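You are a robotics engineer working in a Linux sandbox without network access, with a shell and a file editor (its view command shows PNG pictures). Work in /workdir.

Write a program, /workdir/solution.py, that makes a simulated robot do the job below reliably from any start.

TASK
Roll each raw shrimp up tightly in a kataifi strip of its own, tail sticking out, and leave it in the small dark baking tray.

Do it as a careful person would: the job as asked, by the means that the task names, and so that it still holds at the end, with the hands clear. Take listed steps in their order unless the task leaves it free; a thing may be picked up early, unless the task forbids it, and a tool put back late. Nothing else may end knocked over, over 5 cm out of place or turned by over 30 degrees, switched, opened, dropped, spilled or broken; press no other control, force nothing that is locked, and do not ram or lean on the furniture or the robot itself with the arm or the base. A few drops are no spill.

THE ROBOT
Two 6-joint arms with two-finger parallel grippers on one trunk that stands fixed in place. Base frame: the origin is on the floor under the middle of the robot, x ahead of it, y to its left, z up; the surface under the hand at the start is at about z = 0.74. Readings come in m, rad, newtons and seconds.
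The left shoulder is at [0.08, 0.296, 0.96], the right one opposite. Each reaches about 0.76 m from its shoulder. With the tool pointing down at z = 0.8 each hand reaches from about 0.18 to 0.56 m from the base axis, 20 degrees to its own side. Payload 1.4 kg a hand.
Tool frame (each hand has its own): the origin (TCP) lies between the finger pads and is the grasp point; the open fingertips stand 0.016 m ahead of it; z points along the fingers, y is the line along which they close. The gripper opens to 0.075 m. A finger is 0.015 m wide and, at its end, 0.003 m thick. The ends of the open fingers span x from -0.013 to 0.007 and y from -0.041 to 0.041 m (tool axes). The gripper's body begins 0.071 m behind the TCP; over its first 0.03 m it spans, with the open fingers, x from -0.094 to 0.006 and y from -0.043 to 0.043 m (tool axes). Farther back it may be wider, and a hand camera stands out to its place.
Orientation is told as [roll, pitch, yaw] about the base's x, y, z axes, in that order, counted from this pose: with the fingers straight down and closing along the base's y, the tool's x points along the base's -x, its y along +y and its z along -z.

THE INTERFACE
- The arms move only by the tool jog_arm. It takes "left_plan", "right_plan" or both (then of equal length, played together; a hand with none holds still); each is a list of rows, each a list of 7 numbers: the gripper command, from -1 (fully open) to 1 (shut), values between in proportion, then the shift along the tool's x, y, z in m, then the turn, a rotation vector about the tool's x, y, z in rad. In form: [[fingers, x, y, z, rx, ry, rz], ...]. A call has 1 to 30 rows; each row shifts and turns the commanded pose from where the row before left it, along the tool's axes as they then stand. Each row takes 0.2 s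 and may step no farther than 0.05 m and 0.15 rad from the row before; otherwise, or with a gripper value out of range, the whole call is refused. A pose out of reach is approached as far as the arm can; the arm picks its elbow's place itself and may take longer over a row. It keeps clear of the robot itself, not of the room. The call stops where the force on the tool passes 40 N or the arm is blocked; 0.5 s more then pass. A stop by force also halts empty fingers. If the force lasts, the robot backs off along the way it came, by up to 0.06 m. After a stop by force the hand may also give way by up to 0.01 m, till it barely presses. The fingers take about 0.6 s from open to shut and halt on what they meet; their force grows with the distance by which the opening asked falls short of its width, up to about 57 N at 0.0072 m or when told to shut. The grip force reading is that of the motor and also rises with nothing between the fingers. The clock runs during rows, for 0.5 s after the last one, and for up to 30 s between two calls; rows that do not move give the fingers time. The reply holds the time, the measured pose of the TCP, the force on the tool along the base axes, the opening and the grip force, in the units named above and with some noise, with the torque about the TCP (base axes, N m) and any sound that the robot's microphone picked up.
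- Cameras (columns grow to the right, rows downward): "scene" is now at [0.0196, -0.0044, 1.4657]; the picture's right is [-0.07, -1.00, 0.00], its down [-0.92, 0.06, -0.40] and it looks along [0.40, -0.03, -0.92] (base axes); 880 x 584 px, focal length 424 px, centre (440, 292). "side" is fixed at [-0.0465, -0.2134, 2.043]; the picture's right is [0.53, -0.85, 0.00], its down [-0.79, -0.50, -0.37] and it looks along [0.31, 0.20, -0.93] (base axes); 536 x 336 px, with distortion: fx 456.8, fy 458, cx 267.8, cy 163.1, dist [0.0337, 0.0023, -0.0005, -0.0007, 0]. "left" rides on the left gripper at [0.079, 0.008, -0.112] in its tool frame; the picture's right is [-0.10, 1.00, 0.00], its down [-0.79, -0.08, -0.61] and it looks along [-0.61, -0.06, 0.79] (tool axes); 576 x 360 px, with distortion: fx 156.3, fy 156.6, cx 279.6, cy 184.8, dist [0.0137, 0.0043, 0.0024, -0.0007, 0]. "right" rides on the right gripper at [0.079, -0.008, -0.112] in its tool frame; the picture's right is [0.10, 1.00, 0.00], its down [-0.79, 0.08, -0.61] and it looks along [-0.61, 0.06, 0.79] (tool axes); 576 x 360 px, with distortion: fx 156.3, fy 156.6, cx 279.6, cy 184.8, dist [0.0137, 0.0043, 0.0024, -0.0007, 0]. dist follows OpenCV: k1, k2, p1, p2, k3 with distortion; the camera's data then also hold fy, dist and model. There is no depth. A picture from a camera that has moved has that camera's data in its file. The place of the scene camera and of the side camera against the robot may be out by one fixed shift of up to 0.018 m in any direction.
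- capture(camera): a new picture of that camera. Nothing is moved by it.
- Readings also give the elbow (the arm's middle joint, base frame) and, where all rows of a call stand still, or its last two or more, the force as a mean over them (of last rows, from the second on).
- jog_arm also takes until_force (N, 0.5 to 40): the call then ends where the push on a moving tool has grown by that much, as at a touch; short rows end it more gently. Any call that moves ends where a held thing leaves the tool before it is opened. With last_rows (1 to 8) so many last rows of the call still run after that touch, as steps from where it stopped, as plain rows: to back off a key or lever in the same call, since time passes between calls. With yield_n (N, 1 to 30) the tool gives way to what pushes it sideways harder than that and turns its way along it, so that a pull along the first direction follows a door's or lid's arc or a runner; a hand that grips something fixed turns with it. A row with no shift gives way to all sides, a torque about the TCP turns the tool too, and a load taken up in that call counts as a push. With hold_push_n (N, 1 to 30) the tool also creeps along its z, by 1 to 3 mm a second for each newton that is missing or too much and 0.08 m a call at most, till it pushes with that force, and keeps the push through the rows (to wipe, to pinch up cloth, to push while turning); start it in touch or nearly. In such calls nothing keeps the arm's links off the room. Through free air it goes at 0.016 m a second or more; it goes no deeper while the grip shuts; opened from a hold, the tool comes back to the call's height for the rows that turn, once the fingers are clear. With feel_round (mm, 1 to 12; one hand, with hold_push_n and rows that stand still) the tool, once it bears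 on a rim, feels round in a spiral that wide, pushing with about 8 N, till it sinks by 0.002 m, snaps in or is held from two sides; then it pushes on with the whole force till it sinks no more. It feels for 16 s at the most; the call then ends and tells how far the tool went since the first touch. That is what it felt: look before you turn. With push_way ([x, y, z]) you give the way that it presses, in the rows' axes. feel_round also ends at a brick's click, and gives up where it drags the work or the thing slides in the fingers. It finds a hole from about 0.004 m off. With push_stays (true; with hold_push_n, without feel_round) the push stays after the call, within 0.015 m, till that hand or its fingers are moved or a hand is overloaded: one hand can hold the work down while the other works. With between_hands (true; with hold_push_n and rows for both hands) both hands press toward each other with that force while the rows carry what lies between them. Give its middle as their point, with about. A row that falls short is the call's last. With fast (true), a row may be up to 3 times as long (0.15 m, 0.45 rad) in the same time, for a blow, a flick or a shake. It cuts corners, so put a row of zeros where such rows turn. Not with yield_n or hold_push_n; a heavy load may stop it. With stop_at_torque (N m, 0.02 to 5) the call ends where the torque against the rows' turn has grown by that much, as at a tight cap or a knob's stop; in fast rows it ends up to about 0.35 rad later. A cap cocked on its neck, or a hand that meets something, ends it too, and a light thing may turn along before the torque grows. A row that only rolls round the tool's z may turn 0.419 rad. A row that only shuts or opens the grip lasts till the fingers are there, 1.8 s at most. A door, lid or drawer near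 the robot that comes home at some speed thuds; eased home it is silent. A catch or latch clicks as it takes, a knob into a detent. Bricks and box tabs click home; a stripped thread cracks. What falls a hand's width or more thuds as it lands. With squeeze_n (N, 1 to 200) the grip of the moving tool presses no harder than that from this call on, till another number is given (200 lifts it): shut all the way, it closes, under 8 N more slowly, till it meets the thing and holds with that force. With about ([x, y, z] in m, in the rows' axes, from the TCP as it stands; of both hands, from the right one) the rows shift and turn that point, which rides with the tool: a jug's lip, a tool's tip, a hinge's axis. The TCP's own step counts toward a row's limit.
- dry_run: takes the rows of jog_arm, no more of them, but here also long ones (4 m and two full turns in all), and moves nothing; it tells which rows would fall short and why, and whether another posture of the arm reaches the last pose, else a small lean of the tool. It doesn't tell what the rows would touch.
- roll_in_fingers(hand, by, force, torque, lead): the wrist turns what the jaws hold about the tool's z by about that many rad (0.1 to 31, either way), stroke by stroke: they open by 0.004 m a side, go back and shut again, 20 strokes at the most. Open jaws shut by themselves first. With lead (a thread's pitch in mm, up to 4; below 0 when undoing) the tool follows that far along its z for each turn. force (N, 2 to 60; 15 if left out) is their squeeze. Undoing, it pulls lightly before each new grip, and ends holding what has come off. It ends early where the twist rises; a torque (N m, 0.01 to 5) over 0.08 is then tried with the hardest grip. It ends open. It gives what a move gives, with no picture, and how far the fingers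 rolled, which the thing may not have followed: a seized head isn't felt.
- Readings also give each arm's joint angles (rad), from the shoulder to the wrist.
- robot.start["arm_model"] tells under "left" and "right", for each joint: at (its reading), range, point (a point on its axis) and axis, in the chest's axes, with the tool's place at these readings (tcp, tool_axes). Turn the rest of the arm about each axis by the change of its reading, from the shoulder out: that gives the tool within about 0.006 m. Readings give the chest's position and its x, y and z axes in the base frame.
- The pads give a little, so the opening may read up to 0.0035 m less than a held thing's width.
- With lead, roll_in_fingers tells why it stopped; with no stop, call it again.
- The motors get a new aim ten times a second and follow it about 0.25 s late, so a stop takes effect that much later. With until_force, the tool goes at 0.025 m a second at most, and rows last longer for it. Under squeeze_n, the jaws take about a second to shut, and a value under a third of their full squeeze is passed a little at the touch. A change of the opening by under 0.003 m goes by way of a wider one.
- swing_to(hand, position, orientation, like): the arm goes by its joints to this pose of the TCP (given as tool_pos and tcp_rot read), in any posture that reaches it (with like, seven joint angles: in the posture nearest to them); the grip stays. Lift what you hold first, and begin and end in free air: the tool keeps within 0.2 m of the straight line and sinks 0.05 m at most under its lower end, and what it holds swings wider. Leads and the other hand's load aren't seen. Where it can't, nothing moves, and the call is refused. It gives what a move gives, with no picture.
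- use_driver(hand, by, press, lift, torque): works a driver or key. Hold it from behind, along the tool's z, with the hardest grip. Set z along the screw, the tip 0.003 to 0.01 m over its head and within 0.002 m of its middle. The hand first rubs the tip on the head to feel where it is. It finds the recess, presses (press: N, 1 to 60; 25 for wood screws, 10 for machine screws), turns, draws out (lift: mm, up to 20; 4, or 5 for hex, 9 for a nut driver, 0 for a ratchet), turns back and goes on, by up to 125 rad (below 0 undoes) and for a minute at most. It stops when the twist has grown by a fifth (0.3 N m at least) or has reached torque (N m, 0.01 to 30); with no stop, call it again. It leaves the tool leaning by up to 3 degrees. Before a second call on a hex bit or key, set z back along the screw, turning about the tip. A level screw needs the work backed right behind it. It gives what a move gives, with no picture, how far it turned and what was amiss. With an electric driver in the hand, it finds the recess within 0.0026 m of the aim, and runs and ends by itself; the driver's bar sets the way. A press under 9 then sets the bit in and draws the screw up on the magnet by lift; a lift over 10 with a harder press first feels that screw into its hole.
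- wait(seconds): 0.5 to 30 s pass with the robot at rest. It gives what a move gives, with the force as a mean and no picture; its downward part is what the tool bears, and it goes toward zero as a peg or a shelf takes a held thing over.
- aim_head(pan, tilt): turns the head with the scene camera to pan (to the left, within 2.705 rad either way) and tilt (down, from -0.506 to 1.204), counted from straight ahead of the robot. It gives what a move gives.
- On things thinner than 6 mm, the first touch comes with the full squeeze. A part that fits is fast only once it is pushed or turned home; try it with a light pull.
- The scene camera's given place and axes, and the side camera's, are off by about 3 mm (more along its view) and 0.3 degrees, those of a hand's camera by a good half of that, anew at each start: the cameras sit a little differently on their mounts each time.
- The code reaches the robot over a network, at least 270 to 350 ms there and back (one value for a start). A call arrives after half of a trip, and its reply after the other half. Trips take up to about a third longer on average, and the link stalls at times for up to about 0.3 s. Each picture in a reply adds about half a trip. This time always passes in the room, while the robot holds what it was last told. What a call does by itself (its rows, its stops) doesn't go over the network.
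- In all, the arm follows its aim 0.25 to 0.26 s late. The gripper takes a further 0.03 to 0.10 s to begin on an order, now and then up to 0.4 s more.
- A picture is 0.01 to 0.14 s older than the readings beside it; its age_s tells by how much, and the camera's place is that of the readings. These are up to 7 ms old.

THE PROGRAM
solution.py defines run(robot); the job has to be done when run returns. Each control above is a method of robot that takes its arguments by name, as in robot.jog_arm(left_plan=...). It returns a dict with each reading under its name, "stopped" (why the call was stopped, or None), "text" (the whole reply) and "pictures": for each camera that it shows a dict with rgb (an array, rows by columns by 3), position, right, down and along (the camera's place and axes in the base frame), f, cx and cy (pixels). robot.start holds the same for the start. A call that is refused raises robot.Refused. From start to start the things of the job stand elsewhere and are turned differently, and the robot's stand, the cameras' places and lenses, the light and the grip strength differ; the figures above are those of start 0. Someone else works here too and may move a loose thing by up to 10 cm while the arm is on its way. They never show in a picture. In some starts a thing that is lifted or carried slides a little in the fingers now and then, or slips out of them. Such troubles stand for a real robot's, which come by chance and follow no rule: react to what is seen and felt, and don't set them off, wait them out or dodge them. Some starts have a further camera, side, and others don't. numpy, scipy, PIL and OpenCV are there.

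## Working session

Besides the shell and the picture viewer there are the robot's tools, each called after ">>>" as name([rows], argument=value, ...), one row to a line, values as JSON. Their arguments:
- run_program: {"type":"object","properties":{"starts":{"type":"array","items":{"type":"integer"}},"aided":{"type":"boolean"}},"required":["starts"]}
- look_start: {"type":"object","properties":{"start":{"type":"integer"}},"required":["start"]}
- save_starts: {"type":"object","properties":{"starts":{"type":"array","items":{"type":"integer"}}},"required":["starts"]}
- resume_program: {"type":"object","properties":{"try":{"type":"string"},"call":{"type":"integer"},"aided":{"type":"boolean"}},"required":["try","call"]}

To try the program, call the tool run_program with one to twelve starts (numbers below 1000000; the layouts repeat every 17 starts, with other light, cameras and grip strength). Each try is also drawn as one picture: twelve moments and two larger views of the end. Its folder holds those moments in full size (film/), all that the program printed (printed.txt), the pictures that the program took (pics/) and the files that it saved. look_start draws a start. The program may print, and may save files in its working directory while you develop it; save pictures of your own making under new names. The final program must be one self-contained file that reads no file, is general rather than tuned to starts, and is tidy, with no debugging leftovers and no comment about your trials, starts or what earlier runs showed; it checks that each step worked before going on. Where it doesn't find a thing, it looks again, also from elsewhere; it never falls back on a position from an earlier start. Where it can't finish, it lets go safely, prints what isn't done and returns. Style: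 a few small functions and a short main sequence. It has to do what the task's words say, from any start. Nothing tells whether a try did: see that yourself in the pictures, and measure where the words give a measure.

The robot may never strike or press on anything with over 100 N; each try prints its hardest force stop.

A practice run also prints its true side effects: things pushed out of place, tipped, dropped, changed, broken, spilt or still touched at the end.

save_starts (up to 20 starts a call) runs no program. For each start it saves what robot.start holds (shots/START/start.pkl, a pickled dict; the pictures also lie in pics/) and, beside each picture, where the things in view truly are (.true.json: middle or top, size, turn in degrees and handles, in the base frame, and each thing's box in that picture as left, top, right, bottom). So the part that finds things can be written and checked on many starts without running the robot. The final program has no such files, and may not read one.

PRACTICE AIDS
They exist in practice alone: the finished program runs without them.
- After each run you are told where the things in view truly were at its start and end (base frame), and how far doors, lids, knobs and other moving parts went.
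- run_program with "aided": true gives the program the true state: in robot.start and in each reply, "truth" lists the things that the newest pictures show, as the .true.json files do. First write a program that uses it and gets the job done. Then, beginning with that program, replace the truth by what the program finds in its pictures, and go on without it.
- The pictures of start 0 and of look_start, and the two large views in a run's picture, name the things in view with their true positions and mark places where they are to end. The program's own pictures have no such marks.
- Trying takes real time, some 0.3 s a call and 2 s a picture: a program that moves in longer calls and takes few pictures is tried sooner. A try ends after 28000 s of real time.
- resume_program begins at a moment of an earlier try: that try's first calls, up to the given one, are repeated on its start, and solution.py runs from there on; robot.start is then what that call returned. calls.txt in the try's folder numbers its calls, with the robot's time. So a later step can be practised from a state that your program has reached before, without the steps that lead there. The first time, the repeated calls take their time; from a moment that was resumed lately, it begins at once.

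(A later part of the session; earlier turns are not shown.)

View /workdir/v/a.png

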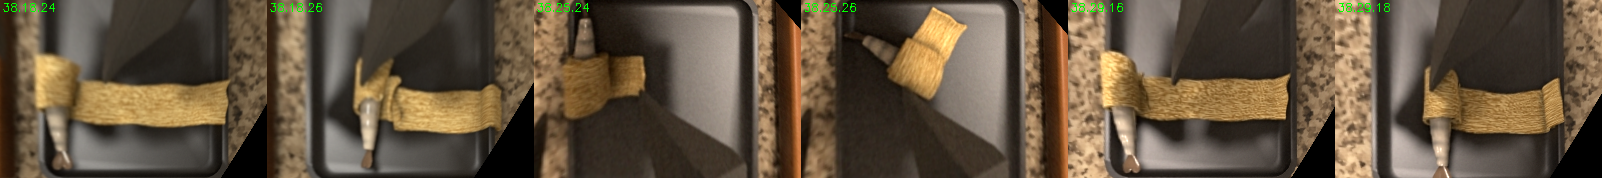

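```bash
cd /workdir; cat dev/p0_head.py dev/p1_arm.py
```

```text
"""Roll each shrimp up in its own kataifi strip and leave the rolls in the baking tray."""
from functools import partial
from itertools import product

import cv2
import numpy as np
from scipy import ndimage
from scipy.spatial.transform import Rotation

rad = np.radians
UP = np.array([0.0, 0.0, 1.0])
DOWN_POSE = np.diag([-1.0, 1.0, -1.0])
TIP = np.array([-0.003, 0.0, 0.016])       # middle of the fingertips in the tool frame
HAND_CORNERS = np.array([[0.082, 0, -0.112], [-0.094, 0, -0.08], [0, 0.04, -0.08], [0, -0.04, -0.08]])   # camera and body
PLATE_EDGE = np.array([0.19, 0.872])       # they keep ahead of this x or above this z
NEAREST_LANE = 0.308                       # least x at which a hand can work in the tray
OPEN = 0.075
WRIST_LAG = np.array([0, 0, 0, 0.45, 0.45, 0.45])          # in rows, behind the big joints
STICTION = rad([0.08, 0.2, 0.15, 0.5, 0.5, 0.5])
LEAST_ELBOW = rad(28)
ERROR_SPREAD = np.repeat([0.01, 0.06, 0.012, 0.001, 0.003], 3)   # big joints, wrist, base, camera place, camera turn

COUNTER_Z, BOARD_Z = 0.740, 0.762
BOARD_SIZE = np.array([0.26, 0.30])
STRIP_LENGTH, STRIP_WIDTH, STRIP_THICK = 0.23, 0.038, 0.002
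SHRIMP_LENGTH, SHRIMP_RADIUS = 0.095, 0.0105
GRIP_TO_HEAD, GRIP_TO_TAIL = 0.0265, 0.0685                # from the thickest part, which the strip goes round
SHRIMP_TINT = np.array([-0.07, -0.105])    # log red/green and log green/blue, against the counter's
STRIP_TINT = np.array([0.02, 0.235, 0.45])  # the same, and log brightness
TRAY_SIZE, TRAY_INSIDE = np.array([0.21, 0.17]), np.array([0.204, 0.164])
TRAY_FLOOR_Z, TRAY_RIM_Z, RIM_WIDTH = 0.744, 0.754, 0.005
FLAP = 0.070                               # length of strip before the shrimp
FOLD_RADIUS = 0.0135                       # of a shrimp in its first layer
HEAD_TURNS = ((0.0, 1.05), (0.2, 1.0), (-0.2, 1.1), (0.0, 0.9))
GRIP_HEIGHT = 0.006                        # of the fingertips over what a gripped shrimp lies on
CARRY_DEPTH = 0.005                        # of the fingertips past the middle of a carried roll
LEANS, ANY_LEANS, LOOK_TILT = rad([10, 15, 20, 25, 30, 5, 0]), rad(np.arange(-20, 36, 5)), rad(25)
FIRST_TILT, LAST_TILT = rad(-18), rad(42)  # between which the hand turns a roll that it holds
WALL_GAP = 0.003                           # left between a roll and the tray's wall
GENTLE = 4                                 # squeeze on food, N


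class Stuck(Exception):
    """A step that cannot be done."""


# ---------------------------------------------------------------- geometry

def turn(vector):
    return Rotation.from_rotvec(vector).as_matrix()


def turn_of(matrix):
    return Rotation.from_matrix(matrix).as_rotvec()


def unit(vector):
    return vector / np.linalg.norm(vector, axis=-1, keepdims=True)


def heading(angle):
    return np.array([np.cos(angle), np.sin(angle), 0.0])


def wrapped(angle, period=2 * np.pi):
    return (angle + period / 2) % period - period / 2


def squared_up(matrix):
    u, _, vt = np.linalg.svd(matrix)
    return u @ vt


def pose(point, yaw, tilt=0.0, lean=0.0):
    """Fingertip place and attitude: tilt leans the hand along its closing line, lean toward its camera."""
    return np.array([*point, yaw, tilt, lean], float)


def raised(place, by):
    return place + np.r_[UP * by, 0, 0, 0]


def attitude(place):
    return Rotation.from_euler("ZXY", [place[3], -place[4], -place[5]]).as_matrix() @ DOWN_POSE


class Frame:
    """A level frame: a point, and a heading along which its first axis runs."""

    def __init__(self, point, yaw):
        self.point, self.yaw = np.array(point, float), float(yaw)
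        self.axes = turn(UP * yaw)

    def at(self, along=0.0, across=0.0, up=0.0):
        return self.point + self.axes @ [along, across, up]

    def local(self, points):
        return (points - self.point) @ self.axes


class View:
    """A picture with the place and the lens of its camera."""

    def __init__(self, picture):
        self.rgb = np.asarray(picture["rgb"], np.float32)
        self.position = np.array(picture["position"], float)
        self.axes = squared_up(np.array([picture["right"], picture["down"], picture["along"]], float).T)
        self.lens = np.array([[picture["f"], 0, picture["cx"]], [0, picture.get("fy", picture["f"]), picture["cy"]],
                              [0, 0, 1]], float)
        self.distortion = np.array(picture.get("dist", np.zeros(5)), float)
        self.white = np.zeros(3)

    def pixels(self, points):
        x, y, z = np.moveaxis((points - self.position) @ self.axes, -1, 0)
        x, y = (np.clip(v / np.maximum(z, 1e-4), -3, 3) for v in (x, y))
        k1, k2, p1, p2, k3 = self.distortion
        r2 = x * x + y * y
        gain = 1 + r2 * (k1 + r2 * (k2 + r2 * k3))
        x, y = x * gain + 2 * p1 * x * y + p2 * (r2 + 2 * x * x), y * gain + p1 * (r2 + 2 * y * y) + 2 * p2 * x * y
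        return np.stack([x, y], -1) * self.lens.diagonal()[:2] + self.lens[:2, 2]

    def rays(self, pixels):
        """Directions through these pixels, in the camera's own axes."""
        flat = cv2.undistortPoints(np.float64(pixels).reshape(-1, 1, 2), self.lens, self.distortion)[:, 0]
        return np.c_[flat, np.ones(len(flat))]

    def colours(self, points):
        """Colours seen at a grid of points; black outside the picture."""
        return cv2.remap(self.rgb, self.pixels(points).astype(np.float32), None, cv2.INTER_LINEAR)

    def tints(self, points):
        return tint_of(self.colours(points)) - self.white


def tint_of(rgb):
    """Red against green, green against blue, and brightness, as logarithms."""
    return np.log(rgb + 4) @ np.float32([[1, 0, 0], [-1, 1, 1], [0, -1, 0]])


def grid(frame, along, across, cell):
    """Points of a level grid in this frame, between the given bounds."""
    a, b = np.meshgrid(np.arange(*along, cell), np.arange(*across, cell), indexing="ij")
    return frame.point + a[..., None] * frame.axes[:, 0] + b[..., None] * frame.axes[:, 1]


def board_corners(board, margin=0.0):
    return np.array([board.at(*(BOARD_SIZE / 2 + margin) * signs) for signs in ((-1, -1), (1, -1), (1, 1), (-1, 1))])


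def board_edges(view, board, reach):
    """Where the wood ends within so many pixels of the board's sides: their numbers, and rays in the camera's axes."""
    wood = view.colours(grid(board, (-0.1, 0.1), (-0.12, 0.12), 0.005)).reshape(-1, 3)
    ratio = np.exp(0.45 * np.percentile(tint_of(wood[wood[:, 0] >= min(40, wood[:, 0].max())])[:, 0], 60))
    picture = cv2.GaussianBlur(view.rgb, (0, 0), 0.7)
    picture = picture[..., 0] - ratio * picture[..., 1]
    corners, steps, sides, pixels = board_corners(board), np.arange(-reach - 5, reach + 5.1, 0.5), [], [np.zeros((0, 2))]
    for side, (start, end) in enumerate(zip(corners, np.roll(corners, -1, 0))):
        if np.cross(end - start, view.position - start)[2] < -0.001:
            continue                       # seen from outside, the board's flank blurs its edge
        line = view.pixels(start + np.linspace(0.04, 0.96, 60)[:, None] * (end - start))
        outward = unit(np.gradient(line, axis=0) + 1e-9) @ [[0, 1], [-1, 0]]
        spots = line[:, None] + steps[:, None] * outward[:, None]
        red = ndimage.map_coordinates(picture, spots[..., ::-1].transpose(2, 0, 1), order=1, cval=np.nan)
        spans = np.lib.stride_tricks.sliding_window_view(red, 21, axis=1)
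        inner, outer = spans[..., 2:8].mean(2), spans[..., 13:].mean(2)
        beyond = np.fmax.accumulate(outer[:, ::-1], axis=1)[:, ::-1]
        drop = np.nan_to_num(inner - np.clip(outer + beyond, 0, None) + (spans[..., 9] - spans[..., 11]) / 2)
        for row, best in enumerate(drop.argmax(1)):
            high, low = inner[row, best], outer[row, best]
            if drop[row, best] > 8 and high > 8 and low < 0.25 * high and beyond[row, best] < 0.5 * high:
                past = np.clip((spans[row, best, 5:16] - low) / (high - low), 0, 1).sum() - 5.5
                sides.append(side)
                pixels.append(spots[row, best + 10][None] + 0.5 * past * outward[row])
    return np.array(sides, int), unit(view.rays(np.vstack(pixels))) if sides else np.zeros((0, 3))


def edge_misses(position, axes, sides, rays, board):
    """The angles by which these rays of a camera pass their sides of the board."""
    corners = board_corners(board) - position
    return np.sum(rays @ axes.T * unit(np.cross(np.roll(corners, -1, 0), corners))[sides], axis=1)


def robust_fit(misses, values, spread, scales):
    """The values that make most misses small; spread tells how far from zero each is expected."""
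    for scale in scales:
        now = misses(values)
        slopes = np.array([misses(values + 1e-6 * e) - now for e in np.eye(len(values))]).T / 1e-6
        weights = 1 / (1 + (now / scale) ** 2) ** 2 / 0.025 ** 2
        values = values - np.linalg.solve(slopes.T @ (slopes * weights[:, None]) + np.diag(spread ** -2.0),
                                          slopes.T @ (weights * now) + values / spread ** 2)
    return values


# ---------------------------------------------------------------- the arms

class Arm:
    """One arm, steered by where its fingertips truly are."""

    def __init__(self, robot, name):
        self.robot, self.name = robot, name
        self.side = 1 if name == "left" else -1
        model, chest = robot.start["arm_model"][name], np.array(robot.start["chest position"])
        self.used = np.linalg.norm(model["axis"], axis=1) > 0.5
        self.zero, self.limits, self.axes = (np.array(model[k])[self.used] for k in ("at", "range", "axis"))
        self.pivots = np.array(model["point"])[self.used] + chest
        self.tool = np.array(model["tcp"]) + chest, squared_up(np.array(model["tool_axes"]).T)
        self.lever = self.forward(np.array([0, 0.4, 1.5, 1.24, 1.57, 0]))[2][:3, 3:]
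        self.error = np.zeros(15)          # true minus read, in the order of ERROR_SPREAD
        self.sightings = []                # joint angles, with the board's outline as seen from there
        self.sag = np.zeros(6)             # commanded minus reached joint angles
        self.opening = OPEN
        self.white = np.zeros(3)
        self.read(robot.start)
        self.restart()
        view, (point, axes) = View(robot.start["pictures"][name]), self.aim
        self.mount = axes.T @ (view.position - point), axes.T @ view.axes

    def read(self, reply):
        self.reply, self.width = reply, reply[self.name + "_width"]
        axes = Rotation.from_euler("xyz", reply[self.name + "_tcp_rot"]).as_matrix() @ DOWN_POSE
        self.joints = self.inverse(reply[self.name + "_tool_pos"], axes,
                                   np.array(reply[self.name + "_joint angles"])[self.used], 0)[0]

    def restart(self):
        """Go on from the measured pose, which a stop makes the commanded one."""
        self.aim = self.forward(self.joints)[:2]
        self.goal, self.going = self.joints, np.zeros(6)
        self.place = self.true_place(self.joints)

    def forward(self, joints):
        """TCP, tool axes and Jacobian at these joint angles."""
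        axes, shift, hinges, pivots = np.eye(3), np.zeros(3), [], []
        for axis, pivot, step in zip(self.axes, self.pivots, turn(unit(self.axes) * (joints - self.zero)[:, None])):
            hinges.append(axes @ axis)
            pivots.append(axes @ pivot + shift)
            axes = axes @ step
            shift = pivots[-1] - axes @ pivot
        point = axes @ self.tool[0] + shift
        return point, axes @ self.tool[1], np.c_[np.cross(hinges, point - pivots), hinges].T

    def inverse(self, point, axes, joints, margin):
        """Joint angles for a TCP pose, this far inside their limits, and by how much they miss it."""
        weight = np.repeat([1.0, 0.2], 3)
        for _ in range(30):
            here, turned, jacobian = self.forward(joints)
            miss = weight * np.r_[point - here, turn_of(axes @ turned.T)]
            if np.linalg.norm(miss) < 1e-5:
                break
            jacobian = jacobian * weight[:, None]
            step = np.linalg.solve(jacobian.T @ jacobian + 1e-5 * np.eye(6), jacobian.T @ miss)
            joints = joints + step * min(1.0, 0.3 / np.abs(step).max())
            if margin:
                joints = np.clip(joints, self.limits[:, 0] + margin, self.limits[:, 1] - margin)
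                joints[2] = max(joints[2], LEAST_ELBOW)
        return joints, np.linalg.norm(miss)

    def solve(self, place, seed=None):
        """Joint readings that bring the fingertips to this pose, and by how much they miss it."""
        if seed is None:
            swing = -self.side * np.arctan2(*(place[:3] - self.pivots[0])[1::-1])
            seed = np.array([swing, 0.6, 1.5, 0.9, 1.5, wrapped(self.side * place[3] + swing)])
        axes, offset = attitude(place), self.error[:6]
        joints, miss = self.inverse(place[:3] - axes @ TIP - self.base_shift(self.error), axes, seed + offset, 0.1)
        return joints - offset, miss

    def reaches(self, *places):
        """Whether the arm gets to all these poses and keeps its hand off the robot's own plate."""
        for place in places:
            joints, miss = self.solve(place)
            point, axes, _ = self.forward(joints)
            if miss > 5e-4 or np.any(np.all((point + HAND_CORNERS @ axes.T)[:, ::2] < PLATE_EDGE, axis=1)):
                return False
        return True

    def least_lean(self, *places, leans=LEANS):
        """The least lean with which all these poses are reached, or None."""
        return next((lean for lean in leans if self.reaches(*(np.r_[place[:5], lean] for place in places))), None)

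    def base_shift(self, error):
        """Wrist errors turn the hand but hardly shift the fingertips while they point down; this makes up for it."""
        return error[6:9] - self.lever @ error[3:6]

    def true_tool(self, joints, error):
        point, axes, _ = self.forward(joints + error[:6])
        return point + self.base_shift(error), axes

    def true_camera(self, joints, error):
        point, axes = self.true_tool(joints, error)
        return point + axes @ (self.mount[0] + error[9:12]), axes @ turn(error[12:]) @ self.mount[1]

    def true_place(self, joints):
        point, axes = self.true_tool(joints, self.error)
        yaw, tilt, lean = Rotation.from_matrix(axes @ DOWN_POSE).as_euler("ZXY")
        expected = self.side * (joints[5] - joints[0])
        return pose(point + axes @ TIP, expected + wrapped(yaw - expected), -tilt, -lean)

    def rows(self, goals, widths, fast):
        """Rows that lead each joint by its lag and friction, so that the fingertips keep to the path."""
        goals = np.vstack([goals[:1], goals, goals[-1:], goals[-1:]])
        speeds = (goals[1:-1] - goals[:-2]) * 0.5 if fast else (goals[2:] - goals[:-2]) / 2
        goals = goals[1:-1] if fast else (goals[2:] + 4 * goals[1:-1] + goals[:-2]) / 6
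        rows = []
        for goal, speed, width in zip(goals, speeds, widths + widths[-1:]):
            self.going = np.clip(self.going + speed / STICTION, -1, 1)
            point, axes, _ = self.forward(goal + WRIST_LAG * speed + STICTION * self.going + self.sag)
            shift, swing = self.aim[1].T @ (point - self.aim[0]), turn_of(self.aim[1].T @ axes)
            parts = int(max(np.linalg.norm(shift) / 0.049, np.linalg.norm(swing) / 0.148) / (3 if fast else 1)) + 1
            for part in range(parts):
                piece = turn(swing * part / parts).T @ shift / parts
                rows.append([float(1 - 2 * width / OPEN), *map(float, piece), *map(float, swing / parts)])
            self.aim = point, axes
        return rows

    def play(self, rows, **options):
        self.read(self.robot.jog_arm(**{self.name + "_plan": rows}, **options))
        if self.reply["stopped"] or "short" in self.reply["text"]:
            note("STOP", self.name, (self.reply["stopped"] or "")[:90], [l[60:190] for l in self.reply["text"].split("\n") if "short" in l]) #DBG
            self.restart()
            return False
        return True

    def follow(self, goals, widths, free, fast=False):
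        """Play these joint goals and openings, one for each row. True if nothing stopped the arm."""
        self.goal, self.opening, first = goals[-1], widths[-1], 0
        while first < len(goals) - 1:
            count, before = 28, (self.aim, self.going)
            while len(rows := self.rows(goals[first:first + count + 1], widths[first:first + count + 1], fast)) > 30:
                count, (self.aim, self.going) = count - 1, before
            if not self.play(rows, fast=fast):
                return False
            first += count
        if free:
            self.sag += 0.25 * np.clip(self.goal - self.joints, -0.02, 0.02)
        return True

    def move(self, *places, opening=None, step=0.02, swing=0.07, free=False, fast=False):
        """Move along straight legs through these poses; an opening of 0 keeps the grip shut."""
        goals, widths = [self.goal], [self.opening]
        openings, steps = (np.broadcast_to(v, len(places)) for v in (self.opening if opening is None else opening, step))
        for place, width, step in zip(places, openings, steps):
            leg, before = place - self.place, widths[-1]
            leg[3] = wrapped(leg[3])
            count = int(np.ceil(max(np.linalg.norm(leg[:3]) / step, np.linalg.norm(leg[3:]) / swing, 1e-9)))
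            for share in np.arange(1, count + 1) / count:
                goals.append(self.solve(self.place + share * leg, goals[-1])[0])
                widths.append(before + share * (width - before) if before else width)
            self.place = place
        return self.follow(np.array(goals), widths, free, fast)

    def travel(self, place, opening=None, step=0.04):
        """Go to a pose through free air, by the joints."""
        goal = self.solve(place)[0]
        count = int(max(np.abs(goal - self.goal).max() / 0.11, np.linalg.norm((place - self.place)[:3]) / step)) + 2
        self.place = place
        return self.follow(np.linspace(self.goal, goal, count + 1),
                           [self.opening if opening is None else opening] * (count + 1), True)

    def feel(self, place):
        """Lower the fingers in small steps onto the surface expected at this pose. Returns the surface's height."""
        place = raised(place, self.corner(place) + 0.009)
        self.move(place, free=True)
        idle = self.reply[self.name + "_wrist_force"][2]
        for depth in np.arange(0.002, 0.03, 0.002):
            if not self.move(raised(place, -depth)) or self.reply[self.name + "_wrist_force"][2] > idle + 7:
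                break
        return self.true_place(self.joints)[2] - self.corner(place)

    def corner(self, place):
        """How far the lowest corner of a finger lies under the middle of the fingertips."""
        return self.opening / 2 * abs(np.sin(place[4])) + 0.0075 * abs(np.sin(place[5]))

    def grip(self, opening, force=200):
        """Set the opening; 0 shuts with this force. Returns the width reached."""
        self.opening = opening
        self.play([[1 - 2 * opening / OPEN] + [0.0] * 6] * 2, squeeze_n=force)
        return self.width

    def holds(self):
        return self.opening == 0 and self.width > 0.015

    def look(self):
        """A new view from the hand's camera, put at the place where that camera truly is."""
        view = View(self.robot.capture(camera=self.name)["pictures"][self.name])
        axes = view.axes @ self.mount[1].T
        self.joints = self.inverse(view.position - axes @ self.mount[0], axes, self.joints, 0)[0]
        view.position, view.axes = self.true_camera(self.joints, self.error)
        view.white = self.white
        return view

    def learn_from(self, view, board):
        """Refit the arm's errors to all its views of the board. Returns how many edge points of this view fit."""
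        self.sightings.append((self.joints, view))
        for reach in (35, 15, 8, 4) if len(self.sightings) < 4 else (10, 4):
            edges = []
            for joints, seen in self.sightings:
                seen.position, seen.axes = self.true_camera(joints, self.error)
                edges.append((joints, board_edges(seen, board, reach)))

            def misses(error):
                return np.concatenate([edge_misses(*self.true_camera(j, error), *found, board) for j, found in edges])

            self.error = robust_fit(misses, self.error, ERROR_SPREAD, np.geomspace(reach / 150, reach / 600, 4))
        self.place = self.true_place(self.goal)
        view.position, view.axes = self.true_camera(self.joints, self.error)
        return np.sum(np.abs(edge_misses(view.position, view.axes, *edges[-1][1], board)) < 0.012)
```

```bash
cd /workdir; cat dev/p2_see.py
```

```text
# ---------------------------------------------------------------- seeing

def woodiness(tint):
    return np.clip(tint[..., 0] / 0.15, 0, 1)


def yellowness(tint):
    redder = tint[..., 0] - 0.36 * tint[..., 1]
    return np.clip(tint[..., 1] / 0.14 - 0.25, 0, 1) * np.clip(0.9 - redder / 0.09, 0, 1) * (redder > -0.2)


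def darkness(tint):
    return np.clip(-(tint[..., 0] + tint[..., 1]) / 0.25, 0, 1) * (tint[..., 0] > -0.3)


def greyness(tint):
    distance = np.linalg.norm((tint[..., :2] - SHRIMP_TINT) / [0.07, 0.085], axis=-1)
    return np.exp(-distance ** 4) * np.clip(tint[..., 2] / 0.4 + 3, 0, 1)


def box_outline(size, along, across):
    return np.maximum(np.abs(along) - size[0] / 2, np.abs(across) - size[1] / 2)


def shrimp_outline(along, across):
    radius = np.interp(along, [-0.053, -0.03, -0.005, 0.017], [0.0055, 0.008, 0.0102, 0.0097])
    return np.maximum(np.hypot(np.maximum(along - 0.017, 0), across) - radius, -0.053 - along)


def matches(values, points, outline, half, band, angles, depth=1.0):
    """Places where the values are high inside an outline, to this depth, and low in a band round it.

    Returns (score, frame) pairs, best first."""
    cell = np.linalg.norm(points[1, 0] - points[0, 0])
    steps = np.arange(-int(half / cell), int(half / cell) + 1) * cell
    offsets = steps[:, None, None] * unit(points[1, 0] - points[0, 0]) + steps[None, :, None] * unit(points[0, 1] - points[0, 0])
    scores = []
    for angle in angles:
        distance = outline(offsets @ heading(angle), offsets @ heading(angle + np.pi / 2))
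        core, body, whole = (np.clip(0.5 - (distance - edge) / cell, 0, 1) for edge in (-depth, 0, band))
        inside, outside = body - core, whole - body
        scores.append(cv2.filter2D(np.float32(values), -1, np.float32(inside / inside.sum() - outside / outside.sum())))
    best, turns = np.max(scores, 0), np.argmax(scores, 0)
    peaks = np.argwhere(best == ndimage.maximum_filter(best, int(0.06 / cell)))
    return sorted(((best[i, j], Frame(points[i, j], angles[turns[i, j]])) for i, j in peaks), key=lambda match: -match[0])


def granite_tint(view, board):
    """The colour of the counter beside the board, against which all tints of this camera are told."""
    points = grid(Frame(board.at(up=COUNTER_Z - BOARD_Z), board.yaw), (-0.16, 0.13), (-0.19, 0.19), 0.002)
    colours = view.colours(points)[box_outline(BOARD_SIZE, *board.local(points).transpose(2, 0, 1)[:2]) > 0.015]
    return np.median(tint_of(colours[colours.sum(1) > 30]), 0)


def find_board(view):
    """The board's top. The camera's height is put right by the board's known size."""
    points = grid(Frame(UP * BOARD_Z, 0), (0.17, 0.75), (-0.45, 0.45), 0.004)
    view.white = np.median(tint_of(view.colours(points[20:110, 15:-15])), (0, 1))
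    score, board = matches(woodiness(view.tints(points)), points, partial(box_outline, BOARD_SIZE), 0.22, 0.02,
                           rad(np.arange(-30, 31, 2)))[0]
    if score < 0.35:
        return None
    for reach in (8, 3):
        sides, rays = board_edges(view, board, reach)

        def misses(change):
            moved = Frame(board.point + change[:3], board.yaw + change[3])
            return 3 * edge_misses(view.position, view.axes, sides, rays, moved)

        change = robust_fit(misses, np.zeros(4), np.array([0.02, 0.02, 0.012, 0.1]), np.geomspace(0.05, 0.01, 4))
        board = Frame(board.point + change[:3] * [1, 1, 0], board.yaw + change[3])
        view.position[2] -= change[2]
    view.white = granite_tint(view, board)
    return board


def find_strips(view, board):
    """The middle of each strip that lies flat on the board, heading away from the robot."""
    points = grid(board, (-0.19, 0.17), (-0.17, 0.17), 0.0015)
    found = matches(yellowness(view.tints(points)), points, partial(box_outline, (STRIP_LENGTH, STRIP_WIDTH)), 0.135, 0.012,
                    board.yaw + rad(np.arange(-12, 12.1, 0.5)))
    return [strip for score, strip in found[:2] if score > 0.5]


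def find_tray(view, board):
    points = grid(Frame(board.point * [1, 1, 0] + [0, 0, TRAY_RIM_Z], 0), (-0.3, 0.3), (-0.56, -0.1), 0.002)
    tint = view.tints(points)
    score, tray = matches(darkness(tint), points, partial(box_outline, TRAY_SIZE), 0.15, 0.015, rad(np.arange(-40, 41, 2)))[0]
    return Frame([*tray.point[:2], TRAY_FLOOR_Z], tray.yaw) if score > 0.35 else None


def find_shrimps(view, around, size, cell, angles):
    """Bare shrimps near this point of a floor, clearest first: frames under their thickest part that point to the head."""
    points = grid(Frame(around + UP * SHRIMP_RADIUS, 0), (-size[0], size[0]), (-size[1], size[1]), cell)
    found = matches(greyness(view.tints(points)), points, shrimp_outline, 0.065, 0.007, angles)
    return [(score, Frame(shrimp.at(up=-SHRIMP_RADIUS), shrimp.yaw)) for score, shrimp in found if score > 0.1]


def strip_white(view, strips):
    """The counter's tint for this camera, told from the strips that it sees."""
    colours = np.concatenate([view.colours(grid(strip, (-0.09, 0.09), (-0.01, 0.01), 0.002)).reshape(-1, 3) for strip in strips])
    colours = colours[colours.sum(1) > 0.5 * np.percentile(colours.sum(1), 90)]
    return np.median(tint_of(colours), 0) - STRIP_TINT


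def end_outline(along, across):
    return np.maximum(np.abs(across) - STRIP_WIDTH / 2, -along)


def find_shrimp(view, near, swing=180):
    """The bare shrimp that lies close to this frame and points its way within so many degrees, or None."""
    found = find_shrimps(view, near.point, (0.075, 0.075), 0.0015, near.yaw + rad(np.arange(-swing, swing, 3)))
    return found[0][1] if found and found[0][0] > 0.35 else None


def find_bare_shrimps(view, board):
    """Shrimps on the board or on the counter to its left, each with how clearly it shows."""
    middle, size = np.array([0.46, board.point[1] + 0.16, COUNTER_Z + 0.003]), np.array([0.29, 0.34])
    found = [(score, shrimp) for score, shrimp in find_shrimps(view, middle, size, 0.002, rad(np.arange(0, 360, 5)))
             if score > 0.5 and np.all(np.abs(shrimp.point - middle)[:2] < size - 0.03)]
    for _, shrimp in found:
        if box_outline(BOARD_SIZE, *board.local(shrimp.point)[:2]) < 0.005:
            shrimp.point += (view.position - shrimp.point) * (BOARD_Z - middle[2]) / (view.position[2] - middle[2])
    return found


def find_end(view, lane):
    """The lane, moved to where the end of its strip lies, or None."""
    points = grid(Frame(lane.at(up=STRIP_THICK), lane.yaw), (-0.07, 0.07), (-0.06, 0.06), 0.001)
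    found = matches(yellowness(view.tints(points)), points, end_outline, 0.04, 0.008, lane.yaw + rad(np.arange(-6, 7, 2)))
    return next((Lane(end.at(up=-STRIP_THICK), lane.yaw) for score, end in found
                 if score > 0.4 and np.abs(lane.local(end.point)).max() < 0.035), None)


def pastry(view, points):
    """Which of these points show kataifi, and not just its mirror image in the tray."""
    tint = view.tints(points)
    yellow = ndimage.median_filter(yellowness(tint), 3) > 0.45
    return yellow & (tint[..., 2] > np.median(tint[yellow, 2]) - 0.85) if yellow.any() else yellow


def find_roll(view, near, radius):
    """A lane that starts under the wrapped shrimp close to this one, or None. It tells where the strip's free end is."""
    ahead, _, above = near.local(view.position) - UP * radius
    points = grid(Frame(near.at(up=radius), near.yaw), (-0.06, 0.06), (-0.045, 0.045), 0.001)
    sleeve = pastry(view, points)
    back = np.argmax(ndimage.minimum_filter1d(sleeve.sum(1), 9, origin=-4) > 13)
    if not 3 < back < 90 or sleeve[back + 4:back + 24].sum(1).min() < 18:
        return None
    across = np.average(np.arange(90), weights=sleeve[back + 1:back + 7].sum(0))
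    roll = Lane(points[back, int(across)] + near.axes @ [(radius + 0.002) * np.hypot(1, ahead / above), 0, -radius], near.yaw)
    flat = pastry(view, grid(Frame(roll.at(up=STRIP_THICK), near.yaw), (-0.01, 0.19), (-0.07, 0.07), 0.001))
    parts = ndimage.label(ndimage.maximum_filter1d(flat, 11, axis=0))[0] * flat
    strip = parts == np.bincount(parts[:25].ravel(), minlength=2)[1:].argmax() + 1
    end = np.argmax(np.cumsum(np.minimum(strip.sum(1), 32) - 16))
    roll.loose = 0.001 * end - 0.01
    roll.aside = 0.001 * np.average(np.arange(-70, 70), weights=strip[max(end - 20, 0):end + 1].sum(0) + 1e-6)
    return roll


def find_wall(view, wall, middle):
    """The lane from the tray's wall, moved to where the tray's rim now is, or None. The tray's middle lies so far across."""
    centre = Frame(wall.at(TRAY_INSIDE[1] / 2, middle, TRAY_RIM_Z - TRAY_FLOOR_Z), wall.yaw)
    points = grid(centre, (-0.15, 0.15), (-0.17, 0.17), 0.001)
    score, tray = matches(darkness(view.tints(points)), points, partial(box_outline, TRAY_SIZE[::-1] + 0.004), 0.135, 0.005,
                          wall.yaw + rad(np.arange(-10, 10.1, 1)), 0.005)[0]
    Lane.score = score #DBG2
    return Lane(tray.at(-TRAY_INSIDE[1] / 2, -middle, TRAY_FLOOR_Z - TRAY_RIM_Z), tray.yaw) if score > 0.12 else None
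```

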